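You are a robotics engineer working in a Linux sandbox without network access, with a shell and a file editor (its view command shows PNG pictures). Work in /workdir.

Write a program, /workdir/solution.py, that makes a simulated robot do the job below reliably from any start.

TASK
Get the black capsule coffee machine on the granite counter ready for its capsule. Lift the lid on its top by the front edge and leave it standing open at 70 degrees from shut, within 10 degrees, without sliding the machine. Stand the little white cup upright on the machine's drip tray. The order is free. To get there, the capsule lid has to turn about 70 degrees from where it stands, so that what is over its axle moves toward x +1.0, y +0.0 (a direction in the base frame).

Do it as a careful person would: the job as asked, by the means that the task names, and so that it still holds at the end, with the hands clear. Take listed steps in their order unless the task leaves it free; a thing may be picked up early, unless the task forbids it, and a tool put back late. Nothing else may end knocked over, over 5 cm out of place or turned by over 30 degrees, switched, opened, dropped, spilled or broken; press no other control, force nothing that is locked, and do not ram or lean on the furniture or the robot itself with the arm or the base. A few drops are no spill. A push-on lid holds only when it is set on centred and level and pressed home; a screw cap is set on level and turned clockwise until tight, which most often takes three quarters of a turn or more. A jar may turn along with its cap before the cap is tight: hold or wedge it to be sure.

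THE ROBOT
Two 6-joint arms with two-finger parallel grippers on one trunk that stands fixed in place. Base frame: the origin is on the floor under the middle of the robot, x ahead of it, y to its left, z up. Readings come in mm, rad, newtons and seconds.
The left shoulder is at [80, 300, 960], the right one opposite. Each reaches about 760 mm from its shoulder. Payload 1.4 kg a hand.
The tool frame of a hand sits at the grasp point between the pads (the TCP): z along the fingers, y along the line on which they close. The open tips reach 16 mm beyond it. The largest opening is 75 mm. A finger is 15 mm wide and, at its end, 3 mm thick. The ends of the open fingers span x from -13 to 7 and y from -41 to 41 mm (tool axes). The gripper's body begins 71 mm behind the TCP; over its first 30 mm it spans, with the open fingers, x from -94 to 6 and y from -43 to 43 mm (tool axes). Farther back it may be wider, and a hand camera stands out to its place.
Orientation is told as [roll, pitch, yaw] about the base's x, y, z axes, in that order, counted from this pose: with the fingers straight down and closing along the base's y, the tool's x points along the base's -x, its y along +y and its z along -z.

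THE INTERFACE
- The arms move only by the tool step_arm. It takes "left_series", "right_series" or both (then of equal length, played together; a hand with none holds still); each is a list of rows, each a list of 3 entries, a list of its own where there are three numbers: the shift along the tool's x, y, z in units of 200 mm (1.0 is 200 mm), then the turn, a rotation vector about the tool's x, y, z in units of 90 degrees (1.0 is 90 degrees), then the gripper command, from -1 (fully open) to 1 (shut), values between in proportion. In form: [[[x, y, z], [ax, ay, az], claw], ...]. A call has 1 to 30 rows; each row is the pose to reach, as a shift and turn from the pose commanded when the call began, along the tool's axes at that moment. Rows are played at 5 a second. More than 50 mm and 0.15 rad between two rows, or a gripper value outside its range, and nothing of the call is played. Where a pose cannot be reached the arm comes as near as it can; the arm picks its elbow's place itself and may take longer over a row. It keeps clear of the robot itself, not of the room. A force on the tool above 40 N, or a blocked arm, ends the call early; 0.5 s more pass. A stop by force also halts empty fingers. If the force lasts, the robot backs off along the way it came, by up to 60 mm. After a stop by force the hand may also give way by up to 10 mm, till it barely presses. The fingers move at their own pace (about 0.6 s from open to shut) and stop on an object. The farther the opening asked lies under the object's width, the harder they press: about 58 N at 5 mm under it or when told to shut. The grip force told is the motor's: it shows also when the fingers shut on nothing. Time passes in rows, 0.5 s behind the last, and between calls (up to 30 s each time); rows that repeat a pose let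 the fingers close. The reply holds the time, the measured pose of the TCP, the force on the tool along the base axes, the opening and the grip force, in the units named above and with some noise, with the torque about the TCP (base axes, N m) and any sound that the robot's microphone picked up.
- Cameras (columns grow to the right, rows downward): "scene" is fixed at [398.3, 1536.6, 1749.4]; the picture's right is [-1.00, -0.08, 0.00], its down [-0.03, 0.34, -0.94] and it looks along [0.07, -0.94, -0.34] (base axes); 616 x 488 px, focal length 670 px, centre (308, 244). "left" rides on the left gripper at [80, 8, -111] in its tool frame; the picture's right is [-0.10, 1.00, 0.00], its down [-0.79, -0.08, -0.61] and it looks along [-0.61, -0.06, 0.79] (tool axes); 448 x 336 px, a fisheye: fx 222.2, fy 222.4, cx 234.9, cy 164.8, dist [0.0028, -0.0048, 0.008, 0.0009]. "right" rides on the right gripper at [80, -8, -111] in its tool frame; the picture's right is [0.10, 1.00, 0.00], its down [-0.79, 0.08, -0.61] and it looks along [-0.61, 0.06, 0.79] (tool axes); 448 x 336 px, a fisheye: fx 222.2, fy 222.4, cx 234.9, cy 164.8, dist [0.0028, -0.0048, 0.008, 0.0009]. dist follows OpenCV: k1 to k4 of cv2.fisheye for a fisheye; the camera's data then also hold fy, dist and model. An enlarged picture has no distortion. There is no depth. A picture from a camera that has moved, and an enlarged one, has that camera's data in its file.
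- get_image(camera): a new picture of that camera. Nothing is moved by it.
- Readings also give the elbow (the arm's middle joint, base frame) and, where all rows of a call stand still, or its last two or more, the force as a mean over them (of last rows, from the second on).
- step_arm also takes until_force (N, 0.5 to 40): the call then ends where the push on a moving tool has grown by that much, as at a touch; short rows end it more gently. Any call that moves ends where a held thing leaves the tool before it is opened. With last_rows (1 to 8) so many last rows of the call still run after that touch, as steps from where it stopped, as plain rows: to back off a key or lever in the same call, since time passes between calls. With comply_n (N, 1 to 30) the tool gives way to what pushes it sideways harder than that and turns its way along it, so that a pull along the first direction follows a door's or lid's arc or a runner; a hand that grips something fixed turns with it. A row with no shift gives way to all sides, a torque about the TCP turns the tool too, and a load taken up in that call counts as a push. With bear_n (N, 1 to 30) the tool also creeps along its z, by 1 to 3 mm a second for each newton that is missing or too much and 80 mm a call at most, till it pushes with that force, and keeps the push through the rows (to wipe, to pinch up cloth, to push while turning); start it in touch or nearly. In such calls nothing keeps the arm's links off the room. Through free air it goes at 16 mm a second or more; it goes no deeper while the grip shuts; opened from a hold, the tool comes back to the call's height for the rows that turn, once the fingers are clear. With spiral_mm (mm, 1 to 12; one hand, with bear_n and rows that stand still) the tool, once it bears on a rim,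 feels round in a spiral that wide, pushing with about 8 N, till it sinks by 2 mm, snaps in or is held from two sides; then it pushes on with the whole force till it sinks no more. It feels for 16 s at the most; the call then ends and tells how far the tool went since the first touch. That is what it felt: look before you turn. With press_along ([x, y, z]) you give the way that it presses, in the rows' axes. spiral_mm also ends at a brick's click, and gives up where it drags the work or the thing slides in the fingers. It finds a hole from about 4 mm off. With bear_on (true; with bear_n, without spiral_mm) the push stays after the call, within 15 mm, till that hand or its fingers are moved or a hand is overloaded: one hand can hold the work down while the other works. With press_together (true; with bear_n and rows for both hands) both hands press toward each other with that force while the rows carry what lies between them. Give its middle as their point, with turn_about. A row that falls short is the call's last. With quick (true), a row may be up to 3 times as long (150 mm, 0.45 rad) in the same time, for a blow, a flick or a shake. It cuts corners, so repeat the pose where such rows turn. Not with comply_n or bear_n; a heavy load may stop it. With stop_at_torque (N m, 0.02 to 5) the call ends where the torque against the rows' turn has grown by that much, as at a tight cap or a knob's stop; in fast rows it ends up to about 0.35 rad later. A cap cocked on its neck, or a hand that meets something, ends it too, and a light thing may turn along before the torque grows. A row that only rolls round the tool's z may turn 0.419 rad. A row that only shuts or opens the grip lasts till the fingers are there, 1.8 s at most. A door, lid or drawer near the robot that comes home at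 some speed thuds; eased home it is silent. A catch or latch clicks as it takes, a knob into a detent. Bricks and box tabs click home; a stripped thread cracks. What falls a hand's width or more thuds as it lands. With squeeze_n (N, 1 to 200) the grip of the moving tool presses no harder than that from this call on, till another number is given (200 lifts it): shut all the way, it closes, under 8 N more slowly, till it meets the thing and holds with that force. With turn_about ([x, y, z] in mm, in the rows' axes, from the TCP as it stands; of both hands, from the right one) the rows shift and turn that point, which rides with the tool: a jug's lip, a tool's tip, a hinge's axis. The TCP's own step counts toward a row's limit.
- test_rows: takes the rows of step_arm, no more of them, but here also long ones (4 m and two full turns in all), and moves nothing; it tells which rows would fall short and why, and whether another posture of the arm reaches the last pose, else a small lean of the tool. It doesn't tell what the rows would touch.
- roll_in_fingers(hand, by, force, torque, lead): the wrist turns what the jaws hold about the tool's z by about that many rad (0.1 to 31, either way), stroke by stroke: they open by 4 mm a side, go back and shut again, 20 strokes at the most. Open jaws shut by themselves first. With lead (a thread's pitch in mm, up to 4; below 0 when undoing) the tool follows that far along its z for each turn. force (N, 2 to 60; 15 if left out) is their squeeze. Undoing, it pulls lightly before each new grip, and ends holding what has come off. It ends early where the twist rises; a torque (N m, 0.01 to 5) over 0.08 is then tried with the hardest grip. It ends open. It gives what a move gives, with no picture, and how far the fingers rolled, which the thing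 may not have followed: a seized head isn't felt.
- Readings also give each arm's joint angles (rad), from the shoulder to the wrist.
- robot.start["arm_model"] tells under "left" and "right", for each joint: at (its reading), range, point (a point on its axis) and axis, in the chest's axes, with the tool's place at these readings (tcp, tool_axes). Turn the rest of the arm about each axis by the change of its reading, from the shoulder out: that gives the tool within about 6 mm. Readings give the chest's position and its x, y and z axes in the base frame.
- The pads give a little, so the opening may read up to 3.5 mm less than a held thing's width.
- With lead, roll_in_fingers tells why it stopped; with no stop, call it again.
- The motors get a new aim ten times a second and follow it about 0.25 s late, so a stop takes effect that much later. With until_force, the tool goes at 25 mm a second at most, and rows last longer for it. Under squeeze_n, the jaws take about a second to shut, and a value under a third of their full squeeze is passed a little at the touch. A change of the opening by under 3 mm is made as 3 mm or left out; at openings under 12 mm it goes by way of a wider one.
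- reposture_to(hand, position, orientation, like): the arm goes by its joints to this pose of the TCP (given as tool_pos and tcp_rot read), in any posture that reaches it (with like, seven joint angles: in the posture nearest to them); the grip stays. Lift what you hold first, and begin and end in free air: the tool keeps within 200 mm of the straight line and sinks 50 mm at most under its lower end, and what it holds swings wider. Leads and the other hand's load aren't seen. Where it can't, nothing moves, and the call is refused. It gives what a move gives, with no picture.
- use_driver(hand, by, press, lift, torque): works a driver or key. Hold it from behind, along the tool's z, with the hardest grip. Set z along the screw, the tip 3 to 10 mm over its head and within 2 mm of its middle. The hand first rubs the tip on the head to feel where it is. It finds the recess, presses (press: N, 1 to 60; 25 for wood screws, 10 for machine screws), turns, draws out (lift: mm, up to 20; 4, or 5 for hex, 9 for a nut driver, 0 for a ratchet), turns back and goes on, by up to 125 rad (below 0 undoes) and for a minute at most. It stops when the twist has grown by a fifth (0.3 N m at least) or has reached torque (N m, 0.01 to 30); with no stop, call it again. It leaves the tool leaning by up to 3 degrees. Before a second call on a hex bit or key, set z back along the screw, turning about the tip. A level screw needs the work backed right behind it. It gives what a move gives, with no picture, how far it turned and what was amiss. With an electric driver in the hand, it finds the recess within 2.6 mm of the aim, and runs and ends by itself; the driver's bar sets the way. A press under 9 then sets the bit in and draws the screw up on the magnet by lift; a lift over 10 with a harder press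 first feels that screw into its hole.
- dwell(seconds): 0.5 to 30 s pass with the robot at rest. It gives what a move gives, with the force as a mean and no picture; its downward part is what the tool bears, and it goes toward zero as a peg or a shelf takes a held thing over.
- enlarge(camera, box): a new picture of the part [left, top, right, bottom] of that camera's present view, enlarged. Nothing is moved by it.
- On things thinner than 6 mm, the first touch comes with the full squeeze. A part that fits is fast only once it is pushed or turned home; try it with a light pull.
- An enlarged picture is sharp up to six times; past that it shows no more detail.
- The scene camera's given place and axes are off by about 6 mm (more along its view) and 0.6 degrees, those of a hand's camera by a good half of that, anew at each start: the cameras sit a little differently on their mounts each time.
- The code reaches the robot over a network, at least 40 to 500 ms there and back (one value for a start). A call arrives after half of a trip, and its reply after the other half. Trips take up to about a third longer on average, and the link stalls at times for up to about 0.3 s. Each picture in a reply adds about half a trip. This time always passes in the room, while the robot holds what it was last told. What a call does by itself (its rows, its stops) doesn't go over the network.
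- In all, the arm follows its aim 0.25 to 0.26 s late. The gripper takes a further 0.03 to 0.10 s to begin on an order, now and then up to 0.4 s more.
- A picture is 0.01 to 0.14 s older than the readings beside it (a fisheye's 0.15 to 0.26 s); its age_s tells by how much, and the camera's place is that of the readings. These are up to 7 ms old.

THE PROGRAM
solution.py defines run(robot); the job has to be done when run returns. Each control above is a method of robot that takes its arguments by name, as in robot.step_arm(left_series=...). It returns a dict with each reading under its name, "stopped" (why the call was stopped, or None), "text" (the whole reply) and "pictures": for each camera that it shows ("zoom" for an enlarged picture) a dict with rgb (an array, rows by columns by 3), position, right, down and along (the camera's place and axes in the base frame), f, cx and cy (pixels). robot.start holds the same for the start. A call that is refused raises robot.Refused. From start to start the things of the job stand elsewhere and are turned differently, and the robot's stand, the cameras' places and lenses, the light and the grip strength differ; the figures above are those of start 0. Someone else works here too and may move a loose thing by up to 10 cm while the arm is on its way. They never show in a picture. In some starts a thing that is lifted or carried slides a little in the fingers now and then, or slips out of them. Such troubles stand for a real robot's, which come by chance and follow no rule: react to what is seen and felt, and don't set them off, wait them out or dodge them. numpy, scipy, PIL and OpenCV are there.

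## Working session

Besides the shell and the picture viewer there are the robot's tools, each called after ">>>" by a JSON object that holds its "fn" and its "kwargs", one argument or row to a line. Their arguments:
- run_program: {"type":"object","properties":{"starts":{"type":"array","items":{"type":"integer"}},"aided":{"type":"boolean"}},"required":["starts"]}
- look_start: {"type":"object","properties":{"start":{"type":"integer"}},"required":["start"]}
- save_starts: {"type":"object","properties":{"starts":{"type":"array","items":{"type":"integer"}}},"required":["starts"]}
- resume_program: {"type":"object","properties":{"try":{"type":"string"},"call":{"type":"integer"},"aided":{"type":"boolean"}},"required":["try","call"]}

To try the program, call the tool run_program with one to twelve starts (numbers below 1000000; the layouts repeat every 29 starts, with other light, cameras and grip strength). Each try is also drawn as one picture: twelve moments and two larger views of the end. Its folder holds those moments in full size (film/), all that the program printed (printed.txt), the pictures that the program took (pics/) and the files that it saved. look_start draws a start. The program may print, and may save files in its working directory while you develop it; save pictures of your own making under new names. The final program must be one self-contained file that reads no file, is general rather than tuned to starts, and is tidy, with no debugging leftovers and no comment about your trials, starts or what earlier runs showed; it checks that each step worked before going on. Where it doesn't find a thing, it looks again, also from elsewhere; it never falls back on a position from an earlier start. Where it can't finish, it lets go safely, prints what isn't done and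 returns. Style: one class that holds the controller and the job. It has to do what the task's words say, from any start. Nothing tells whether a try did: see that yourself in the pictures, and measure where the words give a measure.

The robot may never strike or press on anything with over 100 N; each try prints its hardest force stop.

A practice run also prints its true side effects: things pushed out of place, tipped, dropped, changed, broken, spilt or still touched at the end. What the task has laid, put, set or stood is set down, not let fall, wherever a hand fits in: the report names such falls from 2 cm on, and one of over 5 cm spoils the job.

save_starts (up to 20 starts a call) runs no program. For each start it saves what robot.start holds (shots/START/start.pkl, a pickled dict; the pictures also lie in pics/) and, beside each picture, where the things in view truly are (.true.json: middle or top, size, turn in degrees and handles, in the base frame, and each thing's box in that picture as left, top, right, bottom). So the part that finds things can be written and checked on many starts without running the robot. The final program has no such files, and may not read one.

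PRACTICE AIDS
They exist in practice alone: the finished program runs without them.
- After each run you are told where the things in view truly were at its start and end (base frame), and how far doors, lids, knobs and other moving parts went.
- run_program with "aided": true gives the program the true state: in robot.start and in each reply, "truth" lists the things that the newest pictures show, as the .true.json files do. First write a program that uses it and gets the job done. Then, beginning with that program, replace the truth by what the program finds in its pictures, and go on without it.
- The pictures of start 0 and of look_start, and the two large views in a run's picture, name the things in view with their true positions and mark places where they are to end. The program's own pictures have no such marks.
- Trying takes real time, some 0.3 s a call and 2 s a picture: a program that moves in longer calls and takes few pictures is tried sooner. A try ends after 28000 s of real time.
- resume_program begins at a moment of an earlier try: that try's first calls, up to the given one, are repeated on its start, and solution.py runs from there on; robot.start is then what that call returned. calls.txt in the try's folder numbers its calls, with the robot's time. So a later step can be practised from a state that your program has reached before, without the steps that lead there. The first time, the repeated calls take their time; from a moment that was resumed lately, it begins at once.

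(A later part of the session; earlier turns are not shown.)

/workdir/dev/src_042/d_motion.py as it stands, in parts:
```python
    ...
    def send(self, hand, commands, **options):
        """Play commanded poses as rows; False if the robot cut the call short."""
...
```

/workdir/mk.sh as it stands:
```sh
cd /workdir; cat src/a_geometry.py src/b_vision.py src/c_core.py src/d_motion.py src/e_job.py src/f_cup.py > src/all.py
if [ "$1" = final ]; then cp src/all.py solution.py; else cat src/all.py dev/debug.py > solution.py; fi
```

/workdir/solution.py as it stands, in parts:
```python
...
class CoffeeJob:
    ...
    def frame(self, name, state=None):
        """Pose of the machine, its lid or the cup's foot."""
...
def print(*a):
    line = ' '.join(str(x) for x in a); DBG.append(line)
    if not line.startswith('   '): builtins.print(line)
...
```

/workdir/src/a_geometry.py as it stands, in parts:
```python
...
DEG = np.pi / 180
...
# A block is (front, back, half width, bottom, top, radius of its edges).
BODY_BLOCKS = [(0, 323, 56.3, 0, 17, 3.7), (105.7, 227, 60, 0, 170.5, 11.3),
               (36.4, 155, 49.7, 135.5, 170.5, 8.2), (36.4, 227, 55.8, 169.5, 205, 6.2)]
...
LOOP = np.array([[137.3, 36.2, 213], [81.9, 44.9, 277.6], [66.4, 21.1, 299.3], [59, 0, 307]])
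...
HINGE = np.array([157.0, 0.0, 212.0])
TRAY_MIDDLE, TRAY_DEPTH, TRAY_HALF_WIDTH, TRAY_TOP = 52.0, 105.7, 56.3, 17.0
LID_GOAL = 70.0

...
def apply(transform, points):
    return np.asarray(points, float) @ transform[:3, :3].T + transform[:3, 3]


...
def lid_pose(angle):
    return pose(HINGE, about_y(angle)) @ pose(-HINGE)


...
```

>>> {"fn": "run_program", "kwargs": {
  "starts": [101,104,106,107,109,110]
}}

```text
start 101: the program ran to its end; ended at 321 s after 147 calls; force stops 0; side effects: none; picture: runs/045_start101/film.png
truly, at the start (base frame, mm): capsule lid middle [608.0, 100.0, 1139.0], turned to -0.0 degrees (shut 0.0, open 75.0); espresso cup middle [527.0, -252.0, 944.0], turned 6.0 degrees; coffee machine drip tray top [557.0, 100.0, 932.0], turned -90.0 degrees; detergent drawer middle [545.0, -315.0, 795.0], slid to 0.0 (shut 0.0, open 150.0); washer program dial middle [476.0, -492.0, 805.0], turned to -0.0 degrees (shut 0.0, open 310.0); capsule coffee machine middle [667.0, 100.0, 1017.0], turned -90.0 degrees; washer hot wash button middle [484.0, -602.0, 772.0], slid to -0.0 (shut 0.0, open 2.0); mild roast capsule middle [670.0, -200.0, 928.0], turned 0.0 degrees; washer fast spin button middle [484.0, -650.0, 772.0], slid to -0.0 (shut 0.0, open 2.0); utensil drawer middle [694.0, 25.0, 784.0], slid to 0.0 (shut 0.0, open 440.0); water tank middle [780.0, 100.0, 1012.0], turned -90.0 degrees
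truly, at the end (base frame, mm): capsule lid middle [657.0, 100.0, 1182.0], turned to 71.9 degrees (shut 0.0, open 75.0); espresso cup middle [567.0, 97.0, 960.0], turned -6.0 degrees; coffee machine drip tray top [558.0, 100.0, 932.0], turned -90.0 degrees; espresso button middle [541.0, 136.0, 1102.0], slid to -0.0 (shut 0.0, open 2.0); long coffee button middle [542.0, 64.0, 1102.0], slid to -0.0 (shut 0.0, open 2.0); mild roast capsule middle [670.0, -200.0, 928.0], turned 0.0 degrees; capsule coffee machine middle [667.0, 100.0, 1017.0], turned -90.0 degrees
truly, parts that move: capsule lid turns from 0 (shut) to 75 (open) degrees: -0 at the start, -0 to 71.9 on the way, 71.9 at the end; detergent drawer slides from 0 (shut) to 150 (open) mm: 0 at the start, 0 to 0 on the way, 0 at the end; washer program dial turns from 0 (shut) to 310 (open) degrees: -0 at the start, -0 to -0 on the way, -0 at the end; washer hot wash button slides from 0 (shut) to 2 (open) mm: -0 at the start, -0 to -0 on the way, -0 at the end; washer fast spin button slides from 0 (shut) to 2 (open) mm: -0 at the start, -0 to -0 on the way, -0 at the end; utensil drawer slides from 0 (shut) to 440 (open) mm: 0 at the start, 0 to 0 on the way, 0 at the end; espresso button slides from 0 (shut) to 2 (open) mm: -0 at the start, -0 to -0 on the way, -0 at the end; long coffee button slides from 0 (shut) to 2 (open) mm: -0 at the start, -0 to -0 on the way, -0 at the end
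DROP at -46
The fingers have no firm hold on the cup.
The lid stands open at 73 degrees.
The cup stands on the drip tray.

start 104: the program ran to its end; ended at 273 s after 170 calls; force stops 0; side effects: none; picture: runs/045_start104/film.png
truly, at the start (base frame, mm): capsule lid middle [608.0, 200.0, 1139.0], turned to -0.0 degrees (shut 0.0, open 75.0); espresso cup middle [584.0, -162.0, 944.0], turned -43.0 degrees; coffee machine drip tray top [557.0, 200.0, 932.0], turned -90.0 degrees; washer program dial middle [476.0, -392.0, 805.0], turned to -0.0 degrees (shut 0.0, open 310.0); detergent drawer middle [545.0, -215.0, 795.0], slid to 0.0 (shut 0.0, open 150.0); washer hot wash button middle [484.0, -502.0, 772.0], slid to -0.0 (shut 0.0, open 2.0); washer fast spin button middle [484.0, -550.0, 772.0], slid to -0.0 (shut 0.0, open 2.0); capsule coffee machine middle [667.0, 200.0, 1017.0], turned -90.0 degrees; washer extra rinse button middle [484.0, -598.0, 772.0], slid to -0.0 (shut 0.0, open 2.0); mild roast capsule middle [670.0, -100.0, 928.0], turned 0.0 degrees; utensil drawer middle [694.0, 125.0, 784.0], slid to 0.0 (shut 0.0, open 440.0); washer power button middle [484.0, -662.0, 830.0], slid to -0.0 (shut 0.0, open 2.0); washer start button middle [484.0, -662.0, 785.0], slid to -0.0 (shut 0.0, open 2.0); water tank middle [780.0, 200.0, 1012.0], turned -90.0 degrees; foil drawer middle [694.0, 125.0, 625.0], slid to 0.0 (shut 0.0, open 440.0); washer door middle [483.0, -407.0, 475.0], turned to 0.0 degrees (shut 0.0, open 120.0)
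truly, at the end (base frame, mm): capsule lid middle [654.0, 200.0, 1182.0], turned to 68.6 degrees (shut 0.0, open 75.0); espresso cup middle [565.0, 200.0, 960.0], turned 1.0 degrees; coffee machine drip tray top [557.0, 199.0, 932.0], turned -90.0 degrees; espresso button middle [541.0, 235.0, 1102.0], slid to -0.0 (shut 0.0, open 2.0); long coffee button middle [541.0, 163.0, 1102.0], slid to -0.0 (shut 0.0, open 2.0); capsule coffee machine middle [667.0, 200.0, 1017.0], turned -90.0 degrees; mild roast capsule middle [670.0, -100.0, 928.0], turned 0.0 degrees; water tank middle [780.0, 200.0, 1012.0], turned -90.0 degrees
truly, parts that move: capsule lid turns from 0 (shut) to 75 (open) degrees: -0 at the start, -0 to 68.7 on the way, 68.6 at the end; washer program dial turns from 0 (shut) to 310 (open) degrees: -0 at the start, -0 to -0 on the way, -0 at the end; detergent drawer slides from 0 (shut) to 150 (open) mm: 0 at the start, 0 to 0 on the way, 0 at the end; washer hot wash button slides from 0 (shut) to 2 (open) mm: -0 at the start, -0 to -0 on the way, -0 at the end; washer fast spin button slides from 0 (shut) to 2 (open) mm: -0 at the start, -0 to -0 on the way, -0 at the end; washer extra rinse button slides from 0 (shut) to 2 (open) mm: -0 at the start, -0 to -0 on the way, -0 at the end; utensil drawer slides from 0 (shut) to 440 (open) mm: 0 at the start, 0 to 0 on the way, 0 at the end; washer power button slides from 0 (shut) to 2 (open) mm: -0 at the start, -0 to -0 on the way, -0 at the end
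DROP at -63
The fingers have no firm hold on the cup.
The lid stands open at 69 degrees.
The cup stands on the drip tray.

start 106: the program ran to its end; ended at 288 s after 169 calls; force stops 0; side effects: none; picture: runs/045_start106/film.png
truly, at the start (base frame, mm): capsule lid middle [608.0, 200.0, 1139.0], turned to -0.0 degrees (shut 0.0, open 75.0); espresso cup middle [521.0, -189.0, 944.0], turned -142.0 degrees; coffee machine drip tray top [557.0, 200.0, 932.0], turned -90.0 degrees; washer program dial middle [476.0, -392.0, 805.0], turned to -0.0 degrees (shut 0.0, open 310.0); detergent drawer middle [545.0, -215.0, 795.0], slid to 0.0 (shut 0.0, open 150.0); washer hot wash button middle [484.0, -502.0, 772.0], slid to -0.0 (shut 0.0, open 2.0); washer fast spin button middle [484.0, -550.0, 772.0], slid to -0.0 (shut 0.0, open 2.0); capsule coffee machine middle [667.0, 200.0, 1017.0], turned -90.0 degrees; washer extra rinse button middle [484.0, -598.0, 772.0], slid to -0.0 (shut 0.0, open 2.0); mild roast capsule middle [670.0, -100.0, 928.0], turned 0.0 degrees; utensil drawer middle [694.0, 125.0, 784.0], slid to 0.0 (shut 0.0, open 440.0); washer power button middle [484.0, -662.0, 830.0], slid to -0.0 (shut 0.0, open 2.0); washer start button middle [484.0, -662.0, 785.0], slid to -0.0 (shut 0.0, open 2.0); water tank middle [780.0, 200.0, 1012.0], turned -90.0 degrees; foil drawer middle [694.0, 125.0, 625.0], slid to 0.0 (shut 0.0, open 440.0); washer door middle [483.0, -407.0, 475.0], turned to 0.0 degrees (shut 0.0, open 120.0)
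truly, at the end (base frame, mm): capsule lid middle [653.0, 200.0, 1182.0], turned to 68.1 degrees (shut 0.0, open 75.0); espresso cup middle [541.0, 198.0, 960.0], turned -180.0 degrees; coffee machine drip tray top [557.0, 200.0, 932.0], turned -90.0 degrees; espresso button middle [541.0, 236.0, 1102.0], slid to -0.0 (shut 0.0, open 2.0); long coffee button middle [541.0, 164.0, 1102.0], slid to -0.0 (shut 0.0, open 2.0); capsule coffee machine middle [667.0, 200.0, 1017.0], turned -90.0 degrees; mild roast capsule middle [670.0, -100.0, 928.0], turned 0.0 degrees; water tank middle [780.0, 200.0, 1012.0], turned -90.0 degrees
truly, parts that move: capsule lid turns from 0 (shut) to 75 (open) degrees: -0 at the start, -0 to 68.1 on the way, 68.1 at the end; washer program dial turns from 0 (shut) to 310 (open) degrees: -0 at the start, -0 to -0 on the way, -0 at the end; detergent drawer slides from 0 (shut) to 150 (open) mm: 0 at the start, 0 to 0 on the way, 0 at the end; washer hot wash button slides from 0 (shut) to 2 (open) mm: -0 at the start, -0 to -0 on the way, -0 at the end; washer fast spin button slides from 0 (shut) to 2 (open) mm: -0 at the start, -0 to -0 on the way, -0 at the end; washer extra rinse button slides from 0 (shut) to 2 (open) mm: -0 at the start, -0 to -0 on the way, -0 at the end; utensil drawer slides from 0 (shut) to 440 (open) mm: 0 at the start, 0 to 0 on the way, 0 at the end; washer power button slides from 0 (shut) to 2 (open) mm: -0 at the start, -0 to -0 on the way, -0 at the end
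DROP at -63
The fingers have no firm hold on the cup.
The lid stands open at 68 degrees.
The cup stands on the drip tray.

start 107: the program ran to its end; ended at 322 s after 173 calls; force stops 0; side effects: none; picture: runs/045_start107/film.png
truly, at the start (base frame, mm): capsule lid middle [608.0, 150.0, 1139.0], turned to -0.0 degrees (shut 0.0, open 75.0); espresso cup middle [502.0, -219.0, 944.0], turned -82.0 degrees; coffee machine drip tray top [557.0, 150.0, 932.0], turned -90.0 degrees; detergent drawer middle [545.0, -265.0, 795.0], slid to 0.0 (shut 0.0, open 150.0); washer program dial middle [476.0, -442.0, 805.0], turned to -0.0 degrees (shut 0.0, open 310.0); washer hot wash button middle [484.0, -552.0, 772.0], slid to -0.0 (shut 0.0, open 2.0); mild roast capsule middle [670.0, -150.0, 928.0], turned 0.0 degrees; capsule coffee machine middle [667.0, 150.0, 1017.0], turned -90.0 degrees; washer fast spin button middle [484.0, -600.0, 772.0], slid to -0.0 (shut 0.0, open 2.0); washer extra rinse button middle [484.0, -648.0, 772.0], slid to -0.0 (shut 0.0, open 2.0); utensil drawer middle [694.0, 75.0, 784.0], slid to 0.0 (shut 0.0, open 440.0); washer power button middle [484.0, -712.0, 830.0], slid to -0.0 (shut 0.0, open 2.0); water tank middle [780.0, 150.0, 1012.0], turned -90.0 degrees; washer start button middle [484.0, -712.0, 785.0], slid to -0.0 (shut 0.0, open 2.0); washer door middle [483.0, -457.0, 475.0], turned to 0.0 degrees (shut 0.0, open 120.0)
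truly, at the end (base frame, mm): capsule lid middle [657.0, 150.0, 1182.0], turned to 71.4 degrees (shut 0.0, open 75.0); espresso cup middle [563.0, 144.0, 960.0], turned -17.0 degrees; coffee machine drip tray top [558.0, 150.0, 932.0], turned -90.0 degrees; espresso button middle [541.0, 185.0, 1102.0], slid to -0.0 (shut 0.0, open 2.0); long coffee button middle [542.0, 113.0, 1102.0], slid to -0.0 (shut 0.0, open 2.0); washer program dial middle [476.0, -442.0, 805.0], turned to -0.0 degrees (shut 0.0, open 310.0); capsule coffee machine middle [667.0, 150.0, 1017.0], turned -90.0 degrees; detergent drawer middle [545.0, -265.0, 795.0], slid to 0.0 (shut 0.0, open 150.0); mild roast capsule middle [670.0, -150.0, 928.0], turned 0.0 degrees
truly, parts that move: capsule lid turns from 0 (shut) to 75 (open) degrees: -0 at the start, -0 to 71.4 on the way, 71.4 at the end; detergent drawer slides from 0 (shut) to 150 (open) mm: 0 at the start, 0 to 0 on the way, 0 at the end; washer program dial turns from 0 (shut) to 310 (open) degrees: -0 at the start, -0 to -0 on the way, -0 at the end; washer hot wash button slides from 0 (shut) to 2 (open) mm: -0 at the start, -0 to -0 on the way, -0 at the end; washer fast spin button slides from 0 (shut) to 2 (open) mm: -0 at the start, -0 to -0 on the way, -0 at the end; washer extra rinse button slides from 0 (shut) to 2 (open) mm: -0 at the start, -0 to -0 on the way, -0 at the end; utensil drawer slides from 0 (shut) to 440 (open) mm: 0 at the start, 0 to 0 on the way, 0 at the end; washer power button slides from 0 (shut) to 2 (open) mm: -0 at the start, -0 to -0 on the way, -0 at the end
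The cup is no longer where it stood.
DROP at -78
The fingers have no firm hold on the cup.
The lid stands open at 72 degrees.
The cup stands on the drip tray.

start 109: the program ran to its end; ended at 256 s after 136 calls; force stops 0; side effects: none; picture: runs/045_start109/film.png
truly, at the start (base frame, mm): capsule lid middle [608.0, 200.0, 1139.0], turned to -0.0 degrees (shut 0.0, open 75.0); espresso cup middle [518.0, -161.0, 944.0], turned -16.0 degrees; coffee machine drip tray top [557.0, 200.0, 932.0], turned -90.0 degrees; washer program dial middle [476.0, -392.0, 805.0], turned to -0.0 degrees (shut 0.0, open 310.0); detergent drawer middle [545.0, -215.0, 795.0], slid to 0.0 (shut 0.0, open 150.0); washer hot wash button middle [484.0, -502.0, 772.0], slid to -0.0 (shut 0.0, open 2.0); espresso button middle [541.0, 236.0, 1102.0], slid to -0.0 (shut 0.0, open 2.0); washer fast spin button middle [484.0, -550.0, 772.0], slid to -0.0 (shut 0.0, open 2.0); capsule coffee machine middle [667.0, 200.0, 1017.0], turned -90.0 degrees; washer extra rinse button middle [484.0, -598.0, 772.0], slid to -0.0 (shut 0.0, open 2.0); mild roast capsule middle [670.0, -100.0, 928.0], turned 0.0 degrees; utensil drawer middle [694.0, 125.0, 784.0], slid to 0.0 (shut 0.0, open 440.0); washer power button middle [484.0, -662.0, 830.0], slid to -0.0 (shut 0.0, open 2.0); washer start button middle [484.0, -662.0, 785.0], slid to -0.0 (shut 0.0, open 2.0); water tank middle [780.0, 200.0, 1012.0], turned -90.0 degrees; foil drawer middle [694.0, 125.0, 625.0], slid to 0.0 (shut 0.0, open 440.0)
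truly, at the end (base frame, mm): capsule lid middle [656.0, 200.0, 1182.0], turned to 71.2 degrees (shut 0.0, open 75.0); espresso cup middle [568.0, 197.0, 960.0], turned -12.0 degrees; coffee machine drip tray top [558.0, 200.0, 932.0], turned -90.0 degrees; espresso button middle [541.0, 235.0, 1102.0], slid to -0.0 (shut 0.0, open 2.0); long coffee button middle [542.0, 163.0, 1102.0], slid to -0.0 (shut 0.0, open 2.0); washer program dial middle [476.0, -392.0, 805.0], turned to -0.0 degrees (shut 0.0, open 310.0); capsule coffee machine middle [667.0, 200.0, 1017.0], turned -90.0 degrees; detergent drawer middle [545.0, -215.0, 795.0], slid to 0.0 (shut 0.0, open 150.0); mild roast capsule middle [670.0, -100.0, 928.0], turned 0.0 degrees; water tank middle [780.0, 200.0, 1012.0], turned -90.0 degrees
truly, parts that move: capsule lid turns from 0 (shut) to 75 (open) degrees: -0 at the start, -0 to 71.2 on the way, 71.2 at the end; washer program dial turns from 0 (shut) to 310 (open) degrees: -0 at the start, -0 to -0 on the way, -0 at the end; detergent drawer slides from 0 (shut) to 150 (open) mm: 0 at the start, 0 to 0 on the way, 0 at the end; washer hot wash button slides from 0 (shut) to 2 (open) mm: -0 at the start, -0 to -0 on the way, -0 at the end; espresso button slides from 0 (shut) to 2 (open) mm: -0 at the start, -0 to -0 on the way, -0 at the end; washer fast spin button slides from 0 (shut) to 2 (open) mm: -0 at the start, -0 to -0 on the way, -0 at the end; washer extra rinse button slides from 0 (shut) to 2 (open) mm: -0 at the start, -0 to -0 on the way, -0 at the end; utensil drawer slides from 0 (shut) to 440 (open) mm: 0 at the start, 0 to 0 on the way, 0 at the end
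DROP at -47
The fingers have no firm hold on the cup.
The lid stands open at 72 degrees.
The cup stands on the drip tray.

start 110: the program ran to its end; ended at 342 s after 179 calls; force stops 0; side effects: none; picture: runs/045_start110/film.png
truly, at the start (base frame, mm): capsule lid middle [608.0, 100.0, 1139.0], turned to -0.0 degrees (shut 0.0, open 75.0); espresso cup middle [563.0, -53.0, 944.0], turned -40.0 degrees; coffee machine drip tray top [557.0, 100.0, 932.0], turned -90.0 degrees; detergent drawer middle [545.0, -315.0, 795.0], slid to 0.0 (shut 0.0, open 150.0); washer program dial middle [476.0, -492.0, 805.0], turned to -0.0 degrees (shut 0.0, open 310.0); espresso button middle [541.0, 136.0, 1102.0], slid to -0.0 (shut 0.0, open 2.0); washer hot wash button middle [484.0, -602.0, 772.0], slid to -0.0 (shut 0.0, open 2.0); long coffee button middle [541.0, 64.0, 1102.0], slid to -0.0 (shut 0.0, open 2.0); capsule coffee machine middle [667.0, 100.0, 1017.0], turned -90.0 degrees; washer fast spin button middle [484.0, -650.0, 772.0], slid to -0.0 (shut 0.0, open 2.0); utensil drawer middle [694.0, 25.0, 784.0], slid to 0.0 (shut 0.0, open 440.0); washer extra rinse button middle [484.0, -698.0, 772.0], slid to -0.0 (shut 0.0, open 2.0); water tank middle [780.0, 100.0, 1012.0], turned -90.0 degrees
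truly, at the end (base frame, mm): capsule lid middle [655.0, 100.0, 1182.0], turned to 69.9 degrees (shut 0.0, open 75.0); espresso cup middle [564.0, 92.0, 960.0], turned -25.0 degrees; coffee machine drip tray top [557.0, 100.0, 932.0], turned -90.0 degrees; espresso button middle [541.0, 136.0, 1102.0], slid to -0.0 (shut 0.0, open 2.0); long coffee button middle [541.0, 64.0, 1102.0], slid to -0.0 (shut 0.0, open 2.0); mild roast capsule middle [670.0, -200.0, 928.0], turned 0.0 degrees; capsule coffee machine middle [667.0, 100.0, 1017.0], turned -90.0 degrees
truly, parts that move: capsule lid turns from 0 (shut) to 75 (open) degrees: -0 at the start, -0 to 69.9 on the way, 69.9 at the end; detergent drawer slides from 0 (shut) to 150 (open) mm: 0 at the start, 0 to 0 on the way, 0 at the end; washer program dial turns from 0 (shut) to 310 (open) degrees: -0 at the start, -0 to -0 on the way, -0 at the end; espresso button slides from 0 (shut) to 2 (open) mm: -0 at the start, -0 to -0 on the way, -0 at the end; washer hot wash button slides from 0 (shut) to 2 (open) mm: -0 at the start, -0 to -0 on the way, -0 at the end; long coffee button slides from 0 (shut) to 2 (open) mm: -0 at the start, -0 to -0 on the way, -0 at the end; washer fast spin button slides from 0 (shut) to 2 (open) mm: -0 at the start, -0 to -0 on the way, -0 at the end; utensil drawer slides from 0 (shut) to 440 (open) mm: 0 at the start, 0 to 0 on the way, 0 at the end
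The cup is no longer where it stood.
DROP at -78
The fingers have no firm hold on the cup.
The lid stands open at 71 degrees.
The cup stands on the drip tray.
```

```bash
cd /workdir; for s in 101 104 106 107 109 110; do echo == $s; awk '/DROP/{f=1} f' runs/045_start$s/dbg.txt | grep 'sight.*cup\|PLAN\|grip . 0\|sunk\|stands\|FAIL\|find_cup F' | cut -c1-130 | sed 's/^ *//; s/open 75.0 grasp.*from/from/; s/sight [0-9]* //' | tr '\n' '|'; echo; done
```

```text
== 101
l cup 0.98 OK [540.8  53.    0. ]|l cup 0.73 OK [541.1  53.8   0. ]|l cup 1.0 OK [540.   52.4   0. ]|l cup 0.85 OK [539.8  53.1   0. ]|l cup 0.81 OK [539.7  52.4   0. ]|l cup 0.96 OK [539.7  52.9   0. ]|PLAN left az -5 from [539.7  52.9 932.5] to [556.7 100.3 932.5] turn 5 handle [325.  |l cup 0.83 OK [539.2  52.6   0. ]|PLAN left az -5 from [539.2  52.6 932.5] to [556.5 100.4 932.5] turn 5 handle [325.  |l cup 1.0 OK [539.9  53.1   0. ]|stands_at True|grip l 0 63.5 53.6 [ 27.7 -46.6  50.2] F [-3.1  2.3  1. ]|sunk 1.0|sunk 1.0|sunk 1.0|sunk 1.0|l cup 0.88 OK [557.4 100.1   0. ]|The lid stands open at 73 degrees.|The cup stands on the drip tray.|
== 104
l cup 0.92 OK [537.9 133.3  23.9]|l cup 0.88 OK [536.6 134.   24.2]|l cup 1.0 OK [535.8 136.   24.7]|l cup 0.9 OK [536.1 134.1  24.7]|l cup 0.98 OK [536.4 135.3  24.7]|l cup 0.81 OK [535.7 134.9  24.8]|PLAN left az -15 from [535.7 134.9 927.1] to [554.  198.4 932.3] turn 15 handle [315.|l cup 1.0 OK [536.1 135.3  24.8]|PLAN left az -15 from [536.1 135.3 927.2] to [554.  198.4 932.3] turn 15 handle [315.|l cup 0.98 OK [536.2 135.2  24.8]|stands_at True|grip l 0 63.2 51.7 [ 25.9 -76.4  42.5] F [-3.   1.5 -0.4]|sunk -1.0|sunk -1.0|sunk -1.0|sunk -1.0|l cup 0.88 OK [552.5 198.5   0. ]|The lid stands open at 69 degrees.|The cup stands on the drip tray.|
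== 106
l cup 0.92 OK [540.8 134.6  24.3]|l cup 0.83 OK [540.  134.7  24.6]|l cup 0.96 OK [539.8 136.7  24.9]|l cup 0.81 OK [539.3 135.5  25. ]|PLAN left az -10 from [539.3 135.5 927.3] to [552.9 199.3 932.5] turn 10 handle [170.|l cup 0.92 OK [540.7 135.5  25. ]|PLAN left az -10 from [540.7 135.5 926.7] to [553.  199.3 932.5] turn 10 handle [170.|l cup 1.0 OK [540.6 136.3  25. ]|stands_at True|grip l 0 63.1 57.0 [ 30.  -76.2  42.3] F [-2.5  1.6  0.9]|sunk 0.0|sunk 0.0|sunk 0.0|sunk 0.0|l cup 0.9 OK [552.1 197.7   0. ]|The lid stands open at 68 degrees.|The cup stands on the drip tray.|
== 107
r cup 0.94 OK [548.   71.9  19.3]|r cup 0.98 OK [547.8  71.6  19.3]|r cup 0.94 OK [547.6  70.6  19.4]|PLAN left az -10 from [547.6  70.6 925.1] to [553.9 146.9 932.3] turn 9 handle [335. |l cup 0.94 OK [547.1  72.   19.4]|PLAN left az -10 from [547.1  72.  924.4] to [553.8 146.9 932.3] turn 9 handle [335. |l cup 1.0 OK [547.   72.8  19.3]|stands_at True|grip l 0 61.2 54.4 [ 34.1 -83.5  40.6] F [-3.3  2.6  0.7]|sunk 0.0|sunk 0.0|sunk 0.0|sunk 0.0|l cup 0.98 OK [555.  145.5  -0. ]|The lid stands open at 72 degrees.|The cup stands on the drip tray.|
== 109
l cup 1.0 OK [534.1 152.7   0. ]|l cup 0.85 OK [534.4 153.4   0. ]|l cup 1.0 OK [533.7 153.2   0. ]|PLAN left az 5 from [533.7 153.2 932. ] to [555.6 200.5 932. ] turn -5 handle [340.  |l cup 1.0 OK [533.3 152.7   0. ]|PLAN left az 5 from [533.3 152.7 932. ] to [555.5 200.6 932. ] turn -5 handle [340.  |l cup 0.98 OK [533.1 153.7   0. ]|stands_at True|grip l 0 62.4 59.0 [ 21.4 -47.5  51.2] F [-2.4  0.7  0.3]|sunk 2.0|sunk 2.0|sunk 2.0|sunk 2.0|l cup 0.81 OK [556.6 200.4   0. ]|The lid stands open at 72 degrees.|The cup stands on the drip tray.|
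== 110
r cup 0.94 OK [536.2  27.4  20.9]|r cup 1.0 OK [536.1  28.4  20.9]|r cup 0.94 OK [536.2  26.5  20.9]|PLAN left az -10 from [536.2  26.5 925.3] to [554.3  98.9 932.6] turn 10 handle [325.|l cup 0.92 OK [536.4  27.8  21. ]|PLAN left az -10 from [536.4  27.8 925.3] to [554.4  99.  932.6] turn 10 handle [325.|l cup 1.0 OK [536.4  28.3  20.9]|stands_at True|grip l 0 58.9 60.0 [ 24.6 -81.6  41. ] F [-2.7  2.5  0.5]|sunk 0.0|sunk 0.0|sunk 0.0|sunk 0.0|l cup 0.92 OK [554.3  96.8   0. ]|The lid stands open at 71 degrees.|The cup stands on the drip tray.|
```

```bash
cd /workdir && sh mk.sh final && python -m pyflakes solution.py 2>&1 | head; awk 'length>120{print FILENAME": "FNR": "length}' solution.py; wc -l solution.py; grep -n 'open(\|pickle\|import\|DROP\|debug\|trial\b\|start [0-9]\|run [0-9]\|TODO' solution.py; python - <<'E'
import ast,re,collections
s=open('/workdir/solution.py').read(); t=ast.parse(s)
names=[]
for n in t.body:
    if isinstance(n,(ast.FunctionDef,ast.ClassDef)): names.append(n.name)
    if isinstance(n,ast.ClassDef): names+=[m.name for m in n.body if isinstance(m,ast.FunctionDef)]
    if isinstance(n,ast.Assign): names+=[x.id for tg in n.targets for x in ast.walk(tg) if isinstance(x,ast.Name)]
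print('used once:',[n for n in names if len(re.findall(r'\b'+n+r'\b',s))<2])
E
grep -n '\*\*options\|options)' solution.py; grep -n '^ *#' solution.py
```

```text
python3.13: No module named pyflakes
1208 solution.py
7:import functools
8:import itertools
9:from collections import namedtuple
11:import cv2
12:import numpy as np
13:from scipy.ndimage import map_coordinates
14:from scipy.spatial.transform import Rotation
used once: ['__init__', 'run']
719:    def send(self, hand, commands, **options):
730:            reply = self.robot.step_arm(**{hand + '_series': rows}, **options)
1033:        for _, hand, azimuth, slant in sorted(options):
1072:        for _, hand, side, pitch, spot, pick, drop in sorted(options):
18:# The robot. Joints: swing, shoulder, elbow, wrist pitch, wrist yaw, wrist roll.
32:# A finger's shape along the tool's z.
36:# The workplace.
39:# The machine, from the foot of its tray's front edge: x to the back, z up.
40:# A block is (front, back, half width, bottom, top, radius of its edges).
51:# The cup.
58:# A hold on the cup. The tool's poses are from the cup's foot: for a last look, lined up, and
59:# grasping. The fingers come with the opening; a width in the range shows that the cup is held.
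62:# What is estimated, and where it stands in the state vector. An arm has joint offsets, a shift of
63:# its base, a shift of its tool and a shift and turn of its camera's mount. The machine has x, y, z
64:# and yaw, the lid its angle, the cup x, y and a sideways lean, a view its own small errors.
70:# Blur moves an edge toward its darker side: pixels outward from the true outline.
445:    # ---- What is known
500:    # ---- Seeing
707:    # ---- Moving
855:    # ---- The job: getting ready
883:    # ---- The job: the lid
964:    # ---- The job: the cup
1174:    # ---- The job as a whole
```

```bash
cd /workdir && python - <<'E'
def sub(f, a, b):
    s = open(f).read(); assert s.count(a) == 1, (f, a, s.count(a)); open(f, 'w').write(s.replace(a, b))
A, D, E = 'src/a_geometry.py', 'src/d_motion.py', 'src/e_job.py'
sub(D, "def send(self, hand, commands, **options):", "def send(self, hand, commands):")
sub(D, "rows}, **options)", "rows})")
sub(E, """                swing = apply(self.frame('machine') @ lid_pose(19 * DEG), LOOP[-1]) - \\
                    apply(self.frame('machine') @ lid_pose(5 * DEG), LOOP[-1])
""", """                low, high = (apply(self.frame('machine') @ lid_pose(angle * DEG), LOOP[-1]) for angle in (5, 19))
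                swing = high - low
""")
sub(A, "TRAY_MIDDLE, TRAY_DEPTH, TRAY_HALF_WIDTH, TRAY_TOP = 52.0, 105.7, 56.3, 17.0\n", "")
sub(A, """BODY_BLOCKS = [(0, 323, 56.3, 0, 17, 3.7), (105.7, 227, 60, 0, 170.5, 11.3),""",
"""TRAY_MIDDLE, TRAY_DEPTH, TRAY_HALF_WIDTH, TRAY_TOP = 52.0, 105.7, 56.3, 17.0
BODY_BLOCKS = [(0, 323, TRAY_HALF_WIDTH, 0, TRAY_TOP, 3.7), (TRAY_DEPTH, 227, 60, 0, 170.5, 11.3),""")
sub(A, """# A block is (front, back, half width, bottom, top, radius of its edges).
""", """# A block is (front, back, half width, bottom, top, radius of its edges).
# The lid is a plate with a loop for a handle over its front edge.
""")
E
sh mk.sh final && python -c "import solution" && awk 'length>120' solution.py; cp solution.py dev/final_a.py; sed -n 36,52p solution.py
```

```text
# The workplace.
COUNTER_TOP, COUNTER_EDGE = 915.0, 450.0

# The machine, from the foot of its tray's front edge: x to the back, z up.
# A block is (front, back, half width, bottom, top, radius of its edges).
# The lid is a plate with a loop for a handle over its front edge.
TRAY_MIDDLE, TRAY_DEPTH, TRAY_HALF_WIDTH, TRAY_TOP = 52.0, 105.7, 56.3, 17.0
BODY_BLOCKS = [(0, 323, TRAY_HALF_WIDTH, 0, TRAY_TOP, 3.7), (TRAY_DEPTH, 227, 60, 0, 170.5, 11.3),
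               (36.4, 155, 49.7, 135.5, 170.5, 8.2), (36.4, 227, 55.8, 169.5, 205, 6.2)]
TANK_BLOCK = (227, 323, 50, 0, 180, 10)
PLATE_BLOCK = (55.5, 160, 39.7, 207, 221.5, 5.1)
LOOP = np.array([[137.3, 36.2, 213], [81.9, 44.9, 277.6], [66.4, 21.1, 299.3], [59, 0, 307]])
LOOP_RADIUS = 5.1
HINGE = np.array([157.0, 0.0, 212.0])
LID_GOAL = 70.0

# The cup.
```

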